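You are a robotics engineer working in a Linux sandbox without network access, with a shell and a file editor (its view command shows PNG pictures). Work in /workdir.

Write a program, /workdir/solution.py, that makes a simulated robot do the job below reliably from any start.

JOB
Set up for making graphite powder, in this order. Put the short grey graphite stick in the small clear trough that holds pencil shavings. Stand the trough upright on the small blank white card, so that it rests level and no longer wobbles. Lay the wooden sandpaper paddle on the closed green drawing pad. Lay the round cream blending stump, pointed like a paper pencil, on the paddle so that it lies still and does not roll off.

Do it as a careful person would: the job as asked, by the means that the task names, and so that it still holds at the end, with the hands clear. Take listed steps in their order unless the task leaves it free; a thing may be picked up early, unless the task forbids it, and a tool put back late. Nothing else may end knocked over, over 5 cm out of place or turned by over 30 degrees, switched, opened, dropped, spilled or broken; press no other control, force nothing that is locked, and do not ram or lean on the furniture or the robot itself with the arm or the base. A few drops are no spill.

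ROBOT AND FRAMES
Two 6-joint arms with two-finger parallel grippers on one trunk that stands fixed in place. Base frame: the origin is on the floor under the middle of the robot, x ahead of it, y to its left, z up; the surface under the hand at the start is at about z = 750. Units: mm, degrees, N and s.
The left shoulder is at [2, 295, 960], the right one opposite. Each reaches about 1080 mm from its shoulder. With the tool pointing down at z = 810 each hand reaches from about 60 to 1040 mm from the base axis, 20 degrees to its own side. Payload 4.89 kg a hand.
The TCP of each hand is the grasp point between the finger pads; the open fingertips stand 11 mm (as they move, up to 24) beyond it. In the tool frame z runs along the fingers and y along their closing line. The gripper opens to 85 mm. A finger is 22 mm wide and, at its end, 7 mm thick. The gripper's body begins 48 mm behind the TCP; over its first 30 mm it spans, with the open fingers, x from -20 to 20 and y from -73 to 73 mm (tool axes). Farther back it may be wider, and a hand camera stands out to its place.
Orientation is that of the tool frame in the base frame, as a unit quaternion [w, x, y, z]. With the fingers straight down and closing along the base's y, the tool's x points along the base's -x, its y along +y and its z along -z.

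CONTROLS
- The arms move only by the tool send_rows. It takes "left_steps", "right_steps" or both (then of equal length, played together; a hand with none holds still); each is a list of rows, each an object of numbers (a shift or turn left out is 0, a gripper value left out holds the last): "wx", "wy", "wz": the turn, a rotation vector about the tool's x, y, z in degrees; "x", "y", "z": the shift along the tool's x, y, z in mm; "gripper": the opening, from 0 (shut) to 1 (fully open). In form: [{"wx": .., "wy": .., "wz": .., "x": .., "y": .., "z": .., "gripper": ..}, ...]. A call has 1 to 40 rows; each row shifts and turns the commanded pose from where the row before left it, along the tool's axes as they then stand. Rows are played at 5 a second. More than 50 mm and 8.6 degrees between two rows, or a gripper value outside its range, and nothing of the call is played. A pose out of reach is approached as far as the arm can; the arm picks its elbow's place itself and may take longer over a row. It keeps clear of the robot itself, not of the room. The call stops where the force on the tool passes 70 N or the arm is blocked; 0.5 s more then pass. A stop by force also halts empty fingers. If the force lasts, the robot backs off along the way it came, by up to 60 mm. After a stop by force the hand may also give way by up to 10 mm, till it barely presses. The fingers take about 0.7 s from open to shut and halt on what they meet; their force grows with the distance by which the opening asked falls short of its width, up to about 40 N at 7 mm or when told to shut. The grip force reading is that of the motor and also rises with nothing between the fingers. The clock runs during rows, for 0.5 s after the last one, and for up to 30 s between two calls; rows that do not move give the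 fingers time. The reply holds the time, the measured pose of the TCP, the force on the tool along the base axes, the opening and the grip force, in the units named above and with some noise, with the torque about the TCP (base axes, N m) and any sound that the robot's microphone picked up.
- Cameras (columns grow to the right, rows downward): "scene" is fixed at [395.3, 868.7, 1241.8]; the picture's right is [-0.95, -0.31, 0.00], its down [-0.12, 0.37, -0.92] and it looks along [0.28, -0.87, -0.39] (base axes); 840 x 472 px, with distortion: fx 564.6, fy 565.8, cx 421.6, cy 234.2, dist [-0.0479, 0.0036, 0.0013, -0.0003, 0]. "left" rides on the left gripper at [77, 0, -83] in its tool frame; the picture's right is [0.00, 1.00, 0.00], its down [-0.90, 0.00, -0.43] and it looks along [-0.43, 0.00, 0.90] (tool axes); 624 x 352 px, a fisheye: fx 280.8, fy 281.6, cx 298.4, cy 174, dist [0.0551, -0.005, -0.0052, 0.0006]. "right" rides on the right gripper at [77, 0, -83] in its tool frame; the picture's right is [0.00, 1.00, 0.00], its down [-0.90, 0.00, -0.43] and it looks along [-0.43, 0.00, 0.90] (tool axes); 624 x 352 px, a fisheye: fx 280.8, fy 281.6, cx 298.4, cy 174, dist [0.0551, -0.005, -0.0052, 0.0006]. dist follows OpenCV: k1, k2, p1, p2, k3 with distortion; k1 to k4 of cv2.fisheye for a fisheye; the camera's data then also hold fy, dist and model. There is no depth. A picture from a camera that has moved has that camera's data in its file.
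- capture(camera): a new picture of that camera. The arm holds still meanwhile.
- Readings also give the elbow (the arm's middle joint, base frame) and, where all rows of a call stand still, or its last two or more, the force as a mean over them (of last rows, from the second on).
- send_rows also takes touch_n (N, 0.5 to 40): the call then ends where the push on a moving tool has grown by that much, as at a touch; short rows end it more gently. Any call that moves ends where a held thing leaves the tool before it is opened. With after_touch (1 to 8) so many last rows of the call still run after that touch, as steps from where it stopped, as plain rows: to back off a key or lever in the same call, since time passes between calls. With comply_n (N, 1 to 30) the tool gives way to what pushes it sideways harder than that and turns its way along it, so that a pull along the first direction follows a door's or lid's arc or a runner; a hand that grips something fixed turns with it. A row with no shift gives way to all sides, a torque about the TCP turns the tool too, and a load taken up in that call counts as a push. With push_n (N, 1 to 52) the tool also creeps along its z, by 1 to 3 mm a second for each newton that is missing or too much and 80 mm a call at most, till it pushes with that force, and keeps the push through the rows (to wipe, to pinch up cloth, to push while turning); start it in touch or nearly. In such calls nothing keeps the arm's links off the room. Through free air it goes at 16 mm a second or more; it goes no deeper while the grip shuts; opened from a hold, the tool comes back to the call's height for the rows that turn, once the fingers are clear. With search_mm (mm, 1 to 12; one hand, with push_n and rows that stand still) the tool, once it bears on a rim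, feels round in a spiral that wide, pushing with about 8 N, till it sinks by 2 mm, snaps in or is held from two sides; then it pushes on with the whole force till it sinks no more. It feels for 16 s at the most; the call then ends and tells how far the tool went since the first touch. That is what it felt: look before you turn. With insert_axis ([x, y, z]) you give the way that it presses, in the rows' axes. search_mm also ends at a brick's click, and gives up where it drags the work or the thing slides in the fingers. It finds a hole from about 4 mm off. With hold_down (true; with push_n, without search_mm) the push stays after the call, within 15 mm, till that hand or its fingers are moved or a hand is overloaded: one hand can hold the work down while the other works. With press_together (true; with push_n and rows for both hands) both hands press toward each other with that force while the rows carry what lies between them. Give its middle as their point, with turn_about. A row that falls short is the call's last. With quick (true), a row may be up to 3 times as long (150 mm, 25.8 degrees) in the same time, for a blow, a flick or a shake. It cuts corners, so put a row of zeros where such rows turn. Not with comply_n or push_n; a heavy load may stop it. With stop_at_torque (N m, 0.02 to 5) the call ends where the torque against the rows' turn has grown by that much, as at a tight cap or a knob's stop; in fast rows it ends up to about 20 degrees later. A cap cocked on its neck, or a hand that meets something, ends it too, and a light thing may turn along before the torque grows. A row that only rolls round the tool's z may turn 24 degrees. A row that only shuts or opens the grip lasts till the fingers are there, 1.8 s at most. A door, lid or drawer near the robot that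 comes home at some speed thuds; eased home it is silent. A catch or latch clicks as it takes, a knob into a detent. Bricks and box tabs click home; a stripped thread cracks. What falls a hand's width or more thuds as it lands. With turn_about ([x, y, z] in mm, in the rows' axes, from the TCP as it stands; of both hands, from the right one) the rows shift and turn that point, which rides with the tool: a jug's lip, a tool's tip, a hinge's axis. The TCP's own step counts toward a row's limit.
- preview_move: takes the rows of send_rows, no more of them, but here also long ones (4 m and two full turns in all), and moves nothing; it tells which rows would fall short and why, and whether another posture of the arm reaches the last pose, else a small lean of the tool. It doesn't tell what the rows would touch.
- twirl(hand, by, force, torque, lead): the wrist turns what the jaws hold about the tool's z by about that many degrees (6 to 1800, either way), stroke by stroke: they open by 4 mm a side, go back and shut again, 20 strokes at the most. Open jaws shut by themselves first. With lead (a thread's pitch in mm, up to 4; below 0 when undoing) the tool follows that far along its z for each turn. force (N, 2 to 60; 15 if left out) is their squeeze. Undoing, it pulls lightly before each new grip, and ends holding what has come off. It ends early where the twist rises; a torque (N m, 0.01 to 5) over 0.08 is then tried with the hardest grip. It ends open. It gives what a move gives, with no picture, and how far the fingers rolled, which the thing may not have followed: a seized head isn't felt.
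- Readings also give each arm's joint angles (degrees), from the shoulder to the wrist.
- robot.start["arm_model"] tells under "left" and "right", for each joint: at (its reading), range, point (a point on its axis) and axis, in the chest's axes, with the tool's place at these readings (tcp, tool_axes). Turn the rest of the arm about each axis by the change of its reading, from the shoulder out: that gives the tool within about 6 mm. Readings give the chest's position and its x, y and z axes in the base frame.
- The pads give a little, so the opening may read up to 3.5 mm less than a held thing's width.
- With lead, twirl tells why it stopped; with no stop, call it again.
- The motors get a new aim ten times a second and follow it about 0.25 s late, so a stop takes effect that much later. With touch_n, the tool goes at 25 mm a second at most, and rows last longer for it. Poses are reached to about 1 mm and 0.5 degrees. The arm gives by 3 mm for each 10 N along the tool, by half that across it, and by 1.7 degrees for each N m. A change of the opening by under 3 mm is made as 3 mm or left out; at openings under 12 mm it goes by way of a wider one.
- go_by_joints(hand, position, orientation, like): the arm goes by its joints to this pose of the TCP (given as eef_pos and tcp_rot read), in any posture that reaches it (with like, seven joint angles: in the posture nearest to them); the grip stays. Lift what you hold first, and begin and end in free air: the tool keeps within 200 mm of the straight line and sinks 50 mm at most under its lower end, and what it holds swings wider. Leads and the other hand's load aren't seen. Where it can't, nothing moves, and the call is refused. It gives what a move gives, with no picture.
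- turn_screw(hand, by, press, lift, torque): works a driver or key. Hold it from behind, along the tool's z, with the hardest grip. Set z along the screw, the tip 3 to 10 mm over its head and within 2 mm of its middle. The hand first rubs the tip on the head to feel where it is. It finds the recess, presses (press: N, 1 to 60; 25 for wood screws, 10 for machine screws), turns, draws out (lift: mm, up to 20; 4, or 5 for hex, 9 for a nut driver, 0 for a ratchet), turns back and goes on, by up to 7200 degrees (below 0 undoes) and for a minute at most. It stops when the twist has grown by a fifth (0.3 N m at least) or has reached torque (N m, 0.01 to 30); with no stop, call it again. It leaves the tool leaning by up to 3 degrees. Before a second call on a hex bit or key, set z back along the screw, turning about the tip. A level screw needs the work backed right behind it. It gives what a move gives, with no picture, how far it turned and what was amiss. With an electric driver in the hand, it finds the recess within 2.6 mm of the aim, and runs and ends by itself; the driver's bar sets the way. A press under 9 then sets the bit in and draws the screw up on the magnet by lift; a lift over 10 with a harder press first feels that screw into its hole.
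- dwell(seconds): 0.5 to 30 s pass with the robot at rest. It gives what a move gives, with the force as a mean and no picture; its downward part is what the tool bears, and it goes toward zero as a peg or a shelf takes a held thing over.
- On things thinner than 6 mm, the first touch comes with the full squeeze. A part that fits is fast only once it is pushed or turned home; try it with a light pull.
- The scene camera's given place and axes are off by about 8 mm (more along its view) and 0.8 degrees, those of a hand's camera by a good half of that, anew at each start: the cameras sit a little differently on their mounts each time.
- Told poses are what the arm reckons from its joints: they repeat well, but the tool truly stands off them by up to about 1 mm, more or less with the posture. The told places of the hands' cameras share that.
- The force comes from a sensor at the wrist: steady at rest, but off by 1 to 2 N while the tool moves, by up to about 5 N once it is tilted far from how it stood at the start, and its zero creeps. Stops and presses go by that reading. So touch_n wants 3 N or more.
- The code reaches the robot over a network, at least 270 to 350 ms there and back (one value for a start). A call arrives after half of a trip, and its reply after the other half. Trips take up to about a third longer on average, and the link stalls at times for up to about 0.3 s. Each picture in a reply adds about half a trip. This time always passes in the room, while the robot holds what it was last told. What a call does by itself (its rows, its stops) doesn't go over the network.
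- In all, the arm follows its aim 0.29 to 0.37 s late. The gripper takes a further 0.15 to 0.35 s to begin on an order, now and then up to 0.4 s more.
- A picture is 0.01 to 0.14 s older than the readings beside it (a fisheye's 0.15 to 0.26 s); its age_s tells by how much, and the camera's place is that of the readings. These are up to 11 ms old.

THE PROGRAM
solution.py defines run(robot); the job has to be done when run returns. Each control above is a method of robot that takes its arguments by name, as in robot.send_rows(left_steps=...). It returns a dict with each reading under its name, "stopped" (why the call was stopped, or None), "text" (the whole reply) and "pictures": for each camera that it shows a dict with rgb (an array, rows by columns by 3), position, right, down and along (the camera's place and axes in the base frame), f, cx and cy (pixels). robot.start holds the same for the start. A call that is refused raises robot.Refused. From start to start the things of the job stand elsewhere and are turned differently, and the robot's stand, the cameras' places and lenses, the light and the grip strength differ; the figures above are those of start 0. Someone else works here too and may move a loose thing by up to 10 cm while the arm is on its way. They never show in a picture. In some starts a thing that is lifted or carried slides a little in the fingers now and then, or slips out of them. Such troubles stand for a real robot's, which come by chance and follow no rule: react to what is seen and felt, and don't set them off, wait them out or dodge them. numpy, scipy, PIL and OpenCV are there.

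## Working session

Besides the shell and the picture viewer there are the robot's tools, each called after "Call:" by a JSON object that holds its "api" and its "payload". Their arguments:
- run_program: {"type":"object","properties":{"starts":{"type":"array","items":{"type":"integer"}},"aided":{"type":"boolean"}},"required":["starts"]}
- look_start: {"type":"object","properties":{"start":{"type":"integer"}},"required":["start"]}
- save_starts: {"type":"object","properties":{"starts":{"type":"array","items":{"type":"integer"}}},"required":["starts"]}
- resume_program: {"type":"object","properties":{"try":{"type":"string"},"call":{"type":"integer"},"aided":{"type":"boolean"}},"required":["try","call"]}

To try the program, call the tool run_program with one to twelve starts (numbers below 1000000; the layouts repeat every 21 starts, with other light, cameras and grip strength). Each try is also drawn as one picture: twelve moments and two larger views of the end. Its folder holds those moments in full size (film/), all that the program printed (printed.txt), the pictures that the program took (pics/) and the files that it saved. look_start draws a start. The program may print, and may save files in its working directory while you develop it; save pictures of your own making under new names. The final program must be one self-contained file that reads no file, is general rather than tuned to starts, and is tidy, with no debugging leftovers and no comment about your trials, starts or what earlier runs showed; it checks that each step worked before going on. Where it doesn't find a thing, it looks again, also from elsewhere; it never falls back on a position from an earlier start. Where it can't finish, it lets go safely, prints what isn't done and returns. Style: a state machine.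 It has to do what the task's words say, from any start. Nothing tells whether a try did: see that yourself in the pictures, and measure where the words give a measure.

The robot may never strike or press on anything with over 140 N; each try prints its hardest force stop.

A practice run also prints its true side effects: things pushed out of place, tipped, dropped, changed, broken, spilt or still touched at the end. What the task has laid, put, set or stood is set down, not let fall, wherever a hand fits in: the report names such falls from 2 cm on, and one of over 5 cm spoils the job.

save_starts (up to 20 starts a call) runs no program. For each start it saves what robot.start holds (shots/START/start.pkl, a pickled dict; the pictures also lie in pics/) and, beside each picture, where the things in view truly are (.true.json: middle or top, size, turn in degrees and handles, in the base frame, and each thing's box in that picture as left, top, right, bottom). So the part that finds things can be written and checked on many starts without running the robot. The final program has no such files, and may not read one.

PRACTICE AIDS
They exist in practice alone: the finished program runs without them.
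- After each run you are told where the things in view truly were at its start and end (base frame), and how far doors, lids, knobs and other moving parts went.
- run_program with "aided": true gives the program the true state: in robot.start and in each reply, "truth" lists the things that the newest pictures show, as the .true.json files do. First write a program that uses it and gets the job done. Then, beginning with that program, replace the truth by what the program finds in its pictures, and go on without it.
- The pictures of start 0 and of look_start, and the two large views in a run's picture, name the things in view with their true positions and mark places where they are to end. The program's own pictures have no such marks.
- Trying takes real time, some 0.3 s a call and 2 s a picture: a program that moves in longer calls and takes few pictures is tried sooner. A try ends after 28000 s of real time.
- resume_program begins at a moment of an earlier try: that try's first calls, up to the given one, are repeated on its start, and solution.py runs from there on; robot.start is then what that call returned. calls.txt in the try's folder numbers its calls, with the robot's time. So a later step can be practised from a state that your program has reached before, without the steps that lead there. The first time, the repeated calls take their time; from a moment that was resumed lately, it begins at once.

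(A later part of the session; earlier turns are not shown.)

View /workdir/view/a.png

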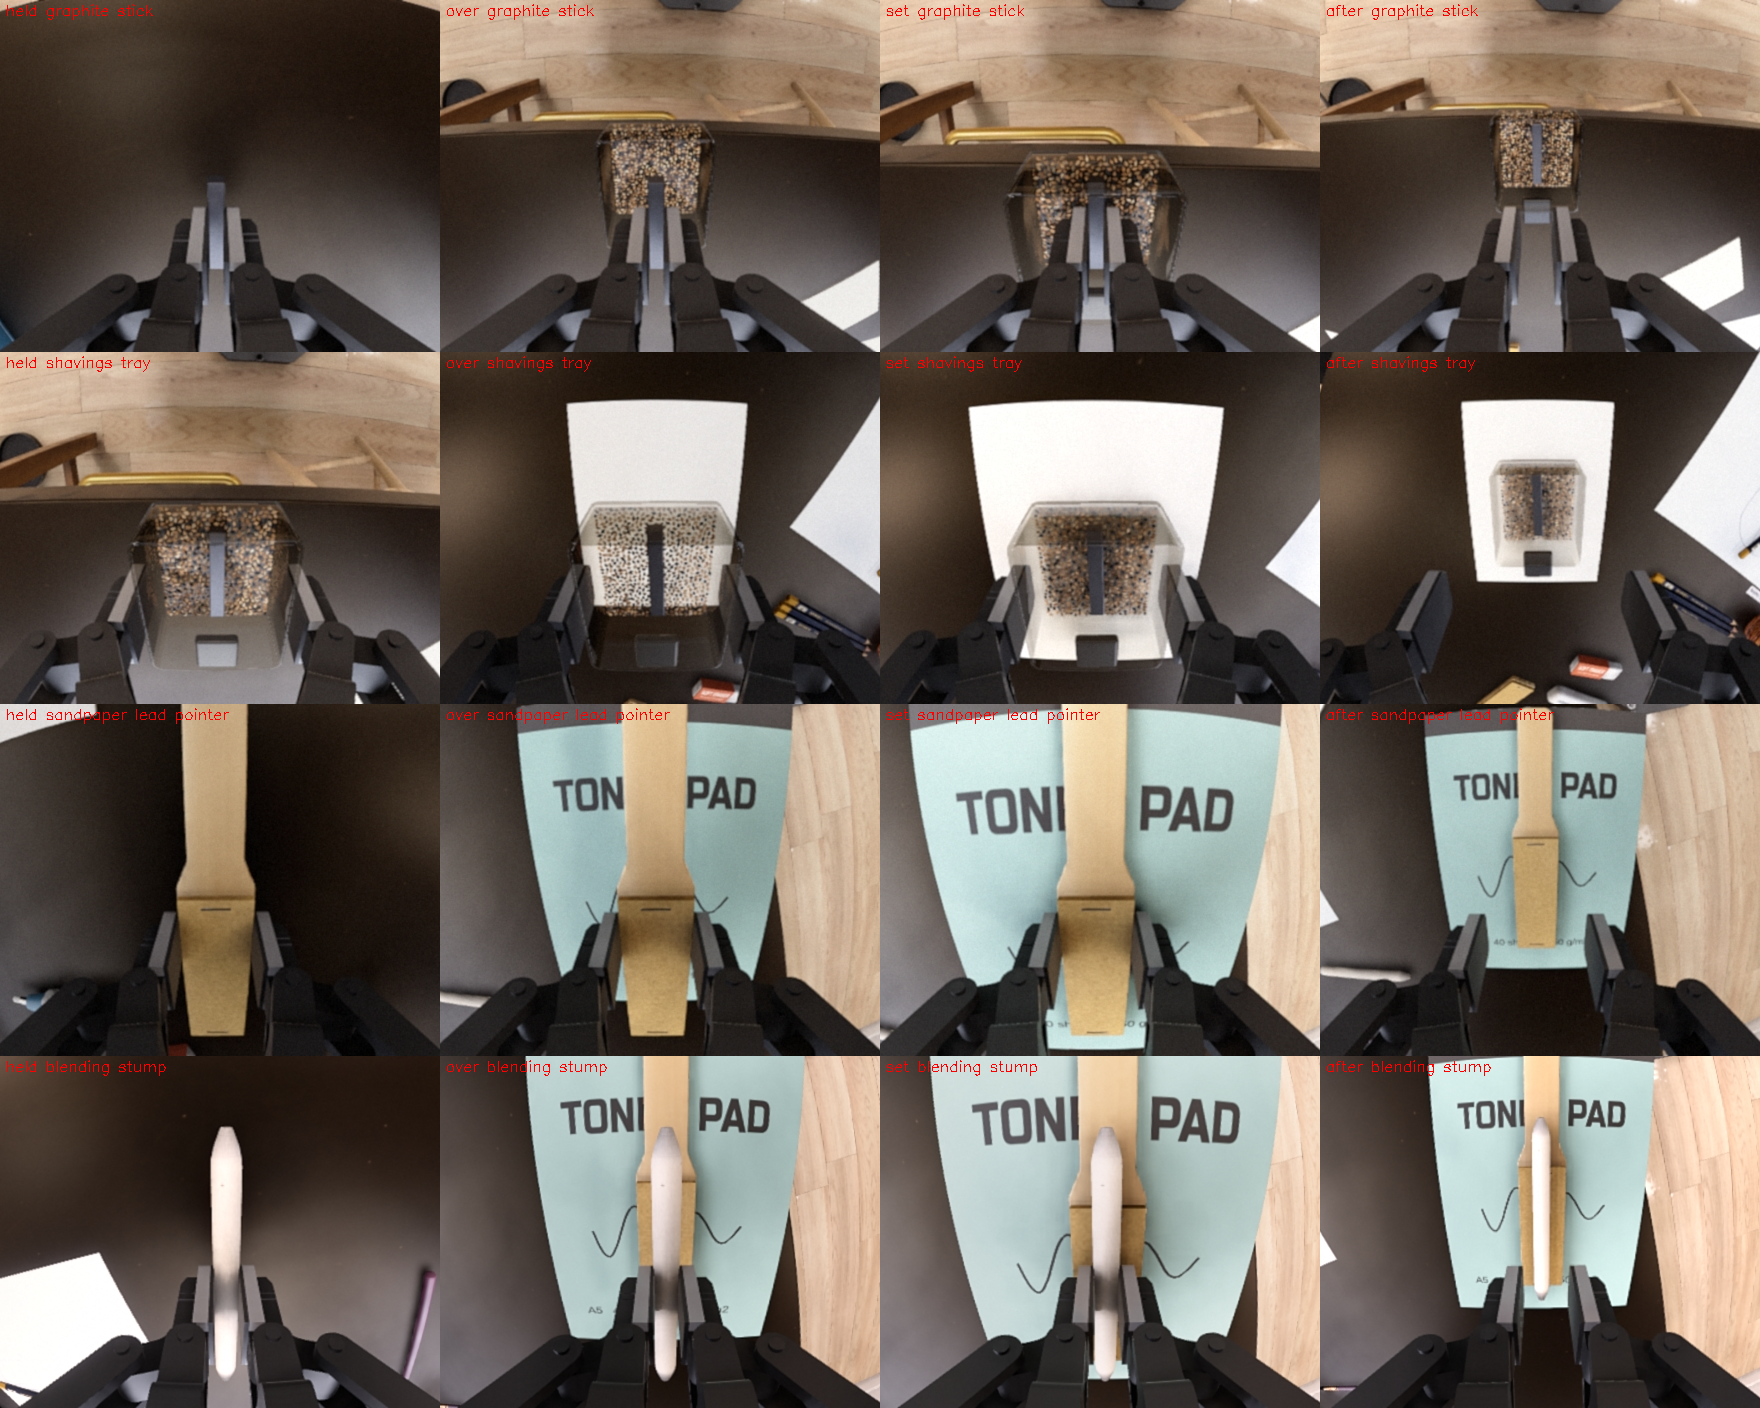

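```bash
cd /workdir; ls -la . src dev runs view; cat src/10_head.py; cat src/20_camera.py
```

```text
.:
total 44
drwxr-xr-x  9 agent agent 4096 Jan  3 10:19 .
drwxr-xr-x 22 root  root  4096 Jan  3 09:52 ..
drwxr-xr-x  2 agent agent 4096 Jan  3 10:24 dev
drwxr-xr-x  2 agent agent 4096 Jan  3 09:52 pics
drwxr-xr-x 16 agent agent 4096 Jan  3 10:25 runs
drwxr-xr-x 23 agent agent 4096 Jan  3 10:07 shots
-rw-r--r--  1 agent agent 6424 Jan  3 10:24 solution.py
drwxr-xr-x  2 agent agent 4096 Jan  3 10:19 src
drwxr-xr-x  3 agent agent 4096 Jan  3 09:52 start0
drwxr-xr-x  2 agent agent 4096 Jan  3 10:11 view

dev:
total 52
drwxr-xr-x 2 agent agent 4096 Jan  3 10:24 .
drwxr-xr-x 9 agent agent 4096 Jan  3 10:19 ..
-rw-r--r-- 1 agent agent 2748 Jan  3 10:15 base.py
-rw-r--r-- 1 agent agent 1289 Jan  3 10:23 cal.py
-rw-r--r-- 1 agent agent 1242 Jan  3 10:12 cam.py
-rw-r--r-- 1 agent agent 1959 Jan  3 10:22 gt.pkl
-rw-r--r-- 1 agent agent 3096 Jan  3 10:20 gt.py
-rw-r--r-- 1 agent agent  896 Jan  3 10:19 lib.py
-rw-r--r-- 1 agent agent  695 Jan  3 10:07 list.py
-rw-r--r-- 1 agent agent  639 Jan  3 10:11 mont.py
-rw-r--r-- 1 agent agent 1959 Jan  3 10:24 mounts.pkl
-rw-r--r-- 1 agent agent 1958 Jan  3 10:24 shapes.py
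-rw-r--r-- 1 agent agent  606 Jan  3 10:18 top.py

runs:
total 64
drwxr-xr-x 16 agent agent 4096 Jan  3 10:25 .
drwxr-xr-x  9 agent agent 4096 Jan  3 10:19 ..
drwxr-xr-x  4 agent agent 4096 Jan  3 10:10 003_start0
drwxr-xr-x  4 agent agent 4096 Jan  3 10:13 004_start0
drwxr-xr-x  4 agent agent 4096 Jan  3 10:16 005_start0
drwxr-xr-x  4 agent agent 4096 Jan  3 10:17 005_start1
drwxr-xr-x  4 agent agent 4096 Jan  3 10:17 005_start10
drwxr-xr-x  4 agent agent 4096 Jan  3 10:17 005_start2
drwxr-xr-x  4 agent agent 4096 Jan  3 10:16 005_start3
drwxr-xr-x  4 agent agent 4096 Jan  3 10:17 005_start4
drwxr-xr-x  4 agent agent 4096 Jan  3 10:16 005_start5
drwxr-xr-x  4 agent agent 4096 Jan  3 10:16 005_start6
drwxr-xr-x  4 agent agent 4096 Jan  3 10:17 005_start7
drwxr-xr-x  4 agent agent 4096 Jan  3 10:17 005_start8
drwxr-xr-x  4 agent agent 4096 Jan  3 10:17 005_start9
drwxr-xr-x  4 agent agent 4096 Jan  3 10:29 006_start6

src:
total 20
drwxr-xr-x 2 agent agent 4096 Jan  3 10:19 .
drwxr-xr-x 9 agent agent 4096 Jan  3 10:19 ..
-rw-r--r-- 1 agent agent 2534 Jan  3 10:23 10_head.py
-rw-r--r-- 1 agent agent 7760 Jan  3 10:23 20_camera.py

view:
total 21592
drwxr-xr-x 2 agent agent    4096 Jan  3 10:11 .
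drwxr-xr-x 9 agent agent    4096 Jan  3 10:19 ..
-rw-r--r-- 1 agent agent 3501504 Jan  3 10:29 a.png
-rw-r--r-- 1 agent agent 3782965 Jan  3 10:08 right0.png
-rw-r--r-- 1 agent agent 2871416 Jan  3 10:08 right1.png
-rw-r--r-- 1 agent agent 3235759 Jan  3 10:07 scenes0.png
-rw-r--r-- 1 agent agent 3577427 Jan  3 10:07 scenes1.png
-rw-r--r-- 1 agent agent 3434783 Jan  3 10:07 scenes2.png
-rw-r--r-- 1 agent agent 1686409 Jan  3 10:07 scenes3.png
"""Sets up the desk for making graphite powder.

Stick into the trough, trough onto the card, paddle onto the pad, stump onto the paddle.
Everything is found in the pictures of the hand cameras. Units: mm, degrees, N.
"""
import itertools
from dataclasses import dataclass, field, replace

import cv2
import numpy as np
from scipy import ndimage
from scipy.optimize import least_squares
from scipy.spatial import cKDTree
from scipy.spatial.transform import Rotation

DESK = 750.0
FULL_OPENING = 85.0
HANDS = ("left", "right")
SIDE = {"left": 1.0, "right": -1.0}
UP = np.array([0.0, 0.0, 1.0])


# ---------------------------------------------------------------- geometry
# A pose is (x, y, z, yaw, pitch, roll). With all angles 0 the fingers point down and close along
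# the base's y; pitch swings them forward about their closing line, roll swings them sideways.

TOOL_DOWN = np.diag([-1.0, 1.0, -1.0])


def tool_axes(pose):
    """The tool's axes, as columns, for one pose or an array of poses."""
    angles = np.asarray(pose, float)[..., 3:] * (1, -1, 1)
    return Rotation.from_euler("ZYX", angles, degrees=True).as_matrix() @ TOOL_DOWN


def heading(yaw):
    """The level unit vector at this yaw."""
    a = np.radians(yaw)
    return np.stack([np.cos(a), np.sin(a)], -1)


def wrap(angle, period=360.0):
    return (angle + period / 2) % period - period / 2


def at_height(xy, z):
    xy = np.asarray(xy, float)
    return np.concatenate([xy, np.broadcast_to(z, xy.shape[:-1])[..., None]], -1)


def fingertip_reach(opening):
    """How far the fingertips stand beyond the TCP; they swing forward as they close."""
    swing = 37.0 - (FULL_OPENING - opening) / 2
    return np.sqrt(57.5 ** 2 - swing ** 2) - 33.0


def gripper_boxes(opening):
    """The hand as boxes (x0, x1, y0, y1, z0, z1) in the tool frame, from the fingertips back."""
    y, tip = opening / 2, fingertip_reach(opening)
    knuckle = 64 + 0.14 * opening
    finger = [(-11, 11, y, y + 7.5, tip - 38, tip),
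              (-9, 9, y, y + 14, tip - 42, tip - 6),
              (-14, 14, y, y + 32, tip - 58, tip - 42),
              (-20, 20, min(y, 7), y + 16, -85, tip - 58),
              (-7, 7, y + 16, (y + 32 + knuckle) / 2, tip - 76, tip - 58),
              (-7, 7, y + 16, knuckle, -100, tip - 76)]
    mirrored = [(x0, x1, -y1, -y0, z0, z1) for x0, x1, y0, y1, z0, z1 in finger]
    body = [(-20, 20, -40, 40, -100, -48),
            (-56, 38, -38, 38, -200, -83),
            (38, 101, -16, 16, -128, -82)]
    return finger + mirrored + body


# ---------------------------------------------------------------- cameras

class View:
    """One picture of a hand camera. `mount` is that camera's correction, shared by its pictures."""

    def __init__(self, hand, picture, pose, opening, mount):
        self.hand, self.mount = hand, mount
        self.rgb = np.asarray(picture["rgb"], np.float32)
        self.told_place = np.asarray(picture["position"], float)
        self.told_axes = np.array([picture["right"], picture["down"], picture["along"]], float).T
        self.focal = np.array([picture["f"], picture["fy"]])
        self.centre = np.array([picture["cx"], picture["cy"]])
        self.dist = np.asarray(picture["dist"], float)[:4]
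        self.tcp, self.tool = np.asarray(pose[:3], float), tool_axes(pose)
        self.opening = opening
        self.usable = self.edges = None
        self.mask_hand(6.0 if not mount.any() else 1.0)

    def frame(self, mount=None):
        """The camera's place and axes, corrected by a shift and a turn in its own frame."""
        mount = self.mount if mount is None else mount
        turn = Rotation.from_rotvec(mount[3:], degrees=True).as_matrix()
        return self.told_place + self.told_axes @ mount[:3], self.told_axes @ turn

    def project(self, points):
        place, axes = self.frame()
        local = ((points - place) @ axes).astype(np.float32)
        radius = np.hypot(local[..., 0], local[..., 1]) + 1e-6
        theta = np.minimum(np.arctan2(radius, local[..., 2]), 1.6)
        scale = theta * np.polyval([*self.dist[::-1], 1.0], theta * theta) / radius
        return (local[..., :2] * scale[..., None] * self.focal + self.centre).astype(np.float32)

    def mask_hand(self, margin):
        """Marks the pixels that show neither the hand itself nor the dark rim of the lens."""
        rows, cols = self.rgb.shape[:2]
        v, u = np.mgrid[:rows, :cols]
        inside = np.hypot(u - self.centre[0], v - self.centre[1]) < 1.12 * self.focal[0]
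        usable = inside.astype(np.uint8)
        for x0, x1, y0, y1, z0, z1 in gripper_boxes(self.opening)[:-2]:
            spans = [np.linspace(a - margin, b + margin, 3) for a, b in ((x0, x1), (y0, y1), (z0, z1))]
            corners = np.array(list(itertools.product(*spans)))
            pixels = self.project(self.tcp + corners @ self.tool.T)
            cv2.fillConvexPoly(usable, cv2.convexHull(np.round(pixels).astype(np.int32)), 0)
        usable[[0, -1], :] = usable[:, [0, -1]] = 0
        self.usable = usable

    def sample(self, points, image=None):
        """The picture's values at a 2-D array of points, and where they can be trusted."""
        pixels = self.project(points)
        image = self.rgb if image is None else image
        return (cv2.remap(image, pixels, None, cv2.INTER_LINEAR),
                cv2.remap(self.usable, pixels, None, cv2.INTER_NEAREST) > 0)

    def pixel_size(self, points):
        """About how many mm of a level surface one pixel covers at these points."""
        offset = points - self.frame()[0]
        distance = np.linalg.norm(offset, axis=-1)
        return distance / self.focal[0] * np.sqrt(distance / np.maximum(-offset[..., 2], 1.0))


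class Grid:
    """A level raster over the desk: rows run along x, columns along y."""

    def __init__(self, x0, x1, y0, y1, step):
        self.origin, self.step = np.array([x0, y0], float), step
        self.xy = np.stack(np.meshgrid(np.arange(x0, x1, step), np.arange(y0, y1, step), indexing="ij"), -1)
        self.shape = self.xy.shape[:2]

    def place(self, cell):
        return self.origin + np.asarray(cell) * self.step

    def cell(self, xy):
        return (np.asarray(xy) - self.origin) / self.step


WORK_AREA = (180, 1200, -780, 780)
PAPER_TOP = DESK + 1.0


def paper_edges(view):
    """Where white paper ends against the dark desk: rays in the camera's frame, normals, mm a pixel."""
    grid = Grid(*WORK_AREA, 2.0)
    grey = view.rgb.mean(-1)
    rgb, seen = view.sample(at_height(grid.xy, PAPER_TOP))
    white = seen & (rgb.min(-1) > 150) & (np.ptp(rgb, axis=-1) < 0.13 * rgb.max(-1))
    white = ndimage.binary_opening(ndimage.binary_closing(white, iterations=3), iterations=9)
    white = ndimage.binary_propagation(white, mask=seen & (rgb.min(-1) > 150))
    smooth = ndimage.gaussian_filter(rgb.mean(-1), 1.5)
    rim = np.argwhere(white & ~ndimage.binary_erosion(white))[::2]
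    if len(rim) == 0:
        return np.zeros((0, 3)), np.zeros((0, 2)), np.zeros(0)
    normal = -np.stack([g[tuple(rim.T)] for g in np.gradient(smooth)], -1)
    normal /= np.linalg.norm(normal, axis=1, keepdims=True) + 1e-9
    xy = grid.place(rim)
    steps = np.linspace(-10, 10, 41)
    profile, seen = view.sample(at_height(xy[:, None] + normal[:, None] * steps[:, None], PAPER_TOP), grey)
    paper, desk = profile[:, :8], profile[:, -8:]
    contrast = paper.mean(1) - desk.mean(1)
    share = (profile - desk.mean(1, keepdims=True)) / np.maximum(contrast, 1)[:, None]
    points = at_height(xy + normal * (steps[0] + 0.5 * (share.sum(1) - 0.5))[:, None], PAPER_TOP)
    size = 1 / np.linalg.norm(view.project(points + at_height(normal, 0)) - view.project(points), axis=1).clip(0.01)
    inner, _ = view.sample(at_height(xy[:, None] - normal[:, None] * np.arange(8, 40, 4)[:, None], PAPER_TOP), grey)
    good = (seen.all(1) & (contrast > 90) & (paper.std(1) < 5) & (desk.std(1) < 5) & (size < 2.5)
            & (inner.min(1) > 0.85 * paper.mean(1)))
    place, axes = view.frame()
    return ((points - place) @ axes)[good], normal[good], size[good]


def calibrate(views, mounts):
    """Corrects the cameras' mounts so that all pictures agree on where the papers' edges lie."""
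    for view in views:
        view.edges = view.edges or paper_edges(view)
    owner = np.concatenate([np.full(len(view.edges[0]), i) for i, view in enumerate(views)])
    sight, normal, size = (np.concatenate(part) for part in zip(*(view.edges for view in views)))

    def on_desk(x):
        """The edge points for given mounts and for a given glow of white into dark in each picture."""
        trial = dict(zip(HANDS, x[:12].reshape(2, 6)))
        place, axes = map(np.array, zip(*(view.frame(trial[view.hand]) for view in views)))
        ray = np.einsum("nij,nj->ni", axes[owner], sight)
        hit = place[owner, :2] + ray[:, :2] / ray[:, 2:] * (PAPER_TOP - place[owner, 2:])
        return hit - normal * ((0.4 + x[12:][owner]) * size)[:, None]

    x = np.concatenate([mounts[hand] for hand in HANDS] + [np.zeros(len(views))])
    spread = np.concatenate([np.tile([4, 4, 7, 0.4, 0.4, 0.4], 2), np.full(len(views), 0.15)])
    for gate in (25.0, 10.0, 4.0):
        keys = np.c_[on_desk(x), normal * gate * 4]
        first, second = [], []
        for i in np.unique(owner):
            own, later = np.flatnonzero(owner == i), np.flatnonzero(owner > i)
            distance, nearest = cKDTree(keys[own]).query(keys[later])
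            first.append(own[nearest[distance < gate]])
            second.append(later[distance < gate])
        if sum(map(len, first)) < 100:
            return False
        first, second = np.concatenate(first), np.concatenate(second)
        weight = 1 / (0.1 * gate * np.hypot(size[first], size[second]))

        def misfit(x):
            hit = on_desk(x)
            error = ((hit[first] - hit[second]) * normal[first]).sum(1) * weight
            return np.concatenate([np.sign(error) * np.sqrt(np.log1p(error ** 2)) * 0.25, x / spread])

        fit = least_squares(misfit, x, x_scale=spread, max_nfev=20)
        x = fit.x
    calibrate.debug = (first, fit, on_desk(x), owner)
    for hand, mount in zip(HANDS, x[:12].reshape(2, 6)):
        mounts[hand][:] = mount
    for view in views:
        view.mask_hand(2.0)
    return True
```

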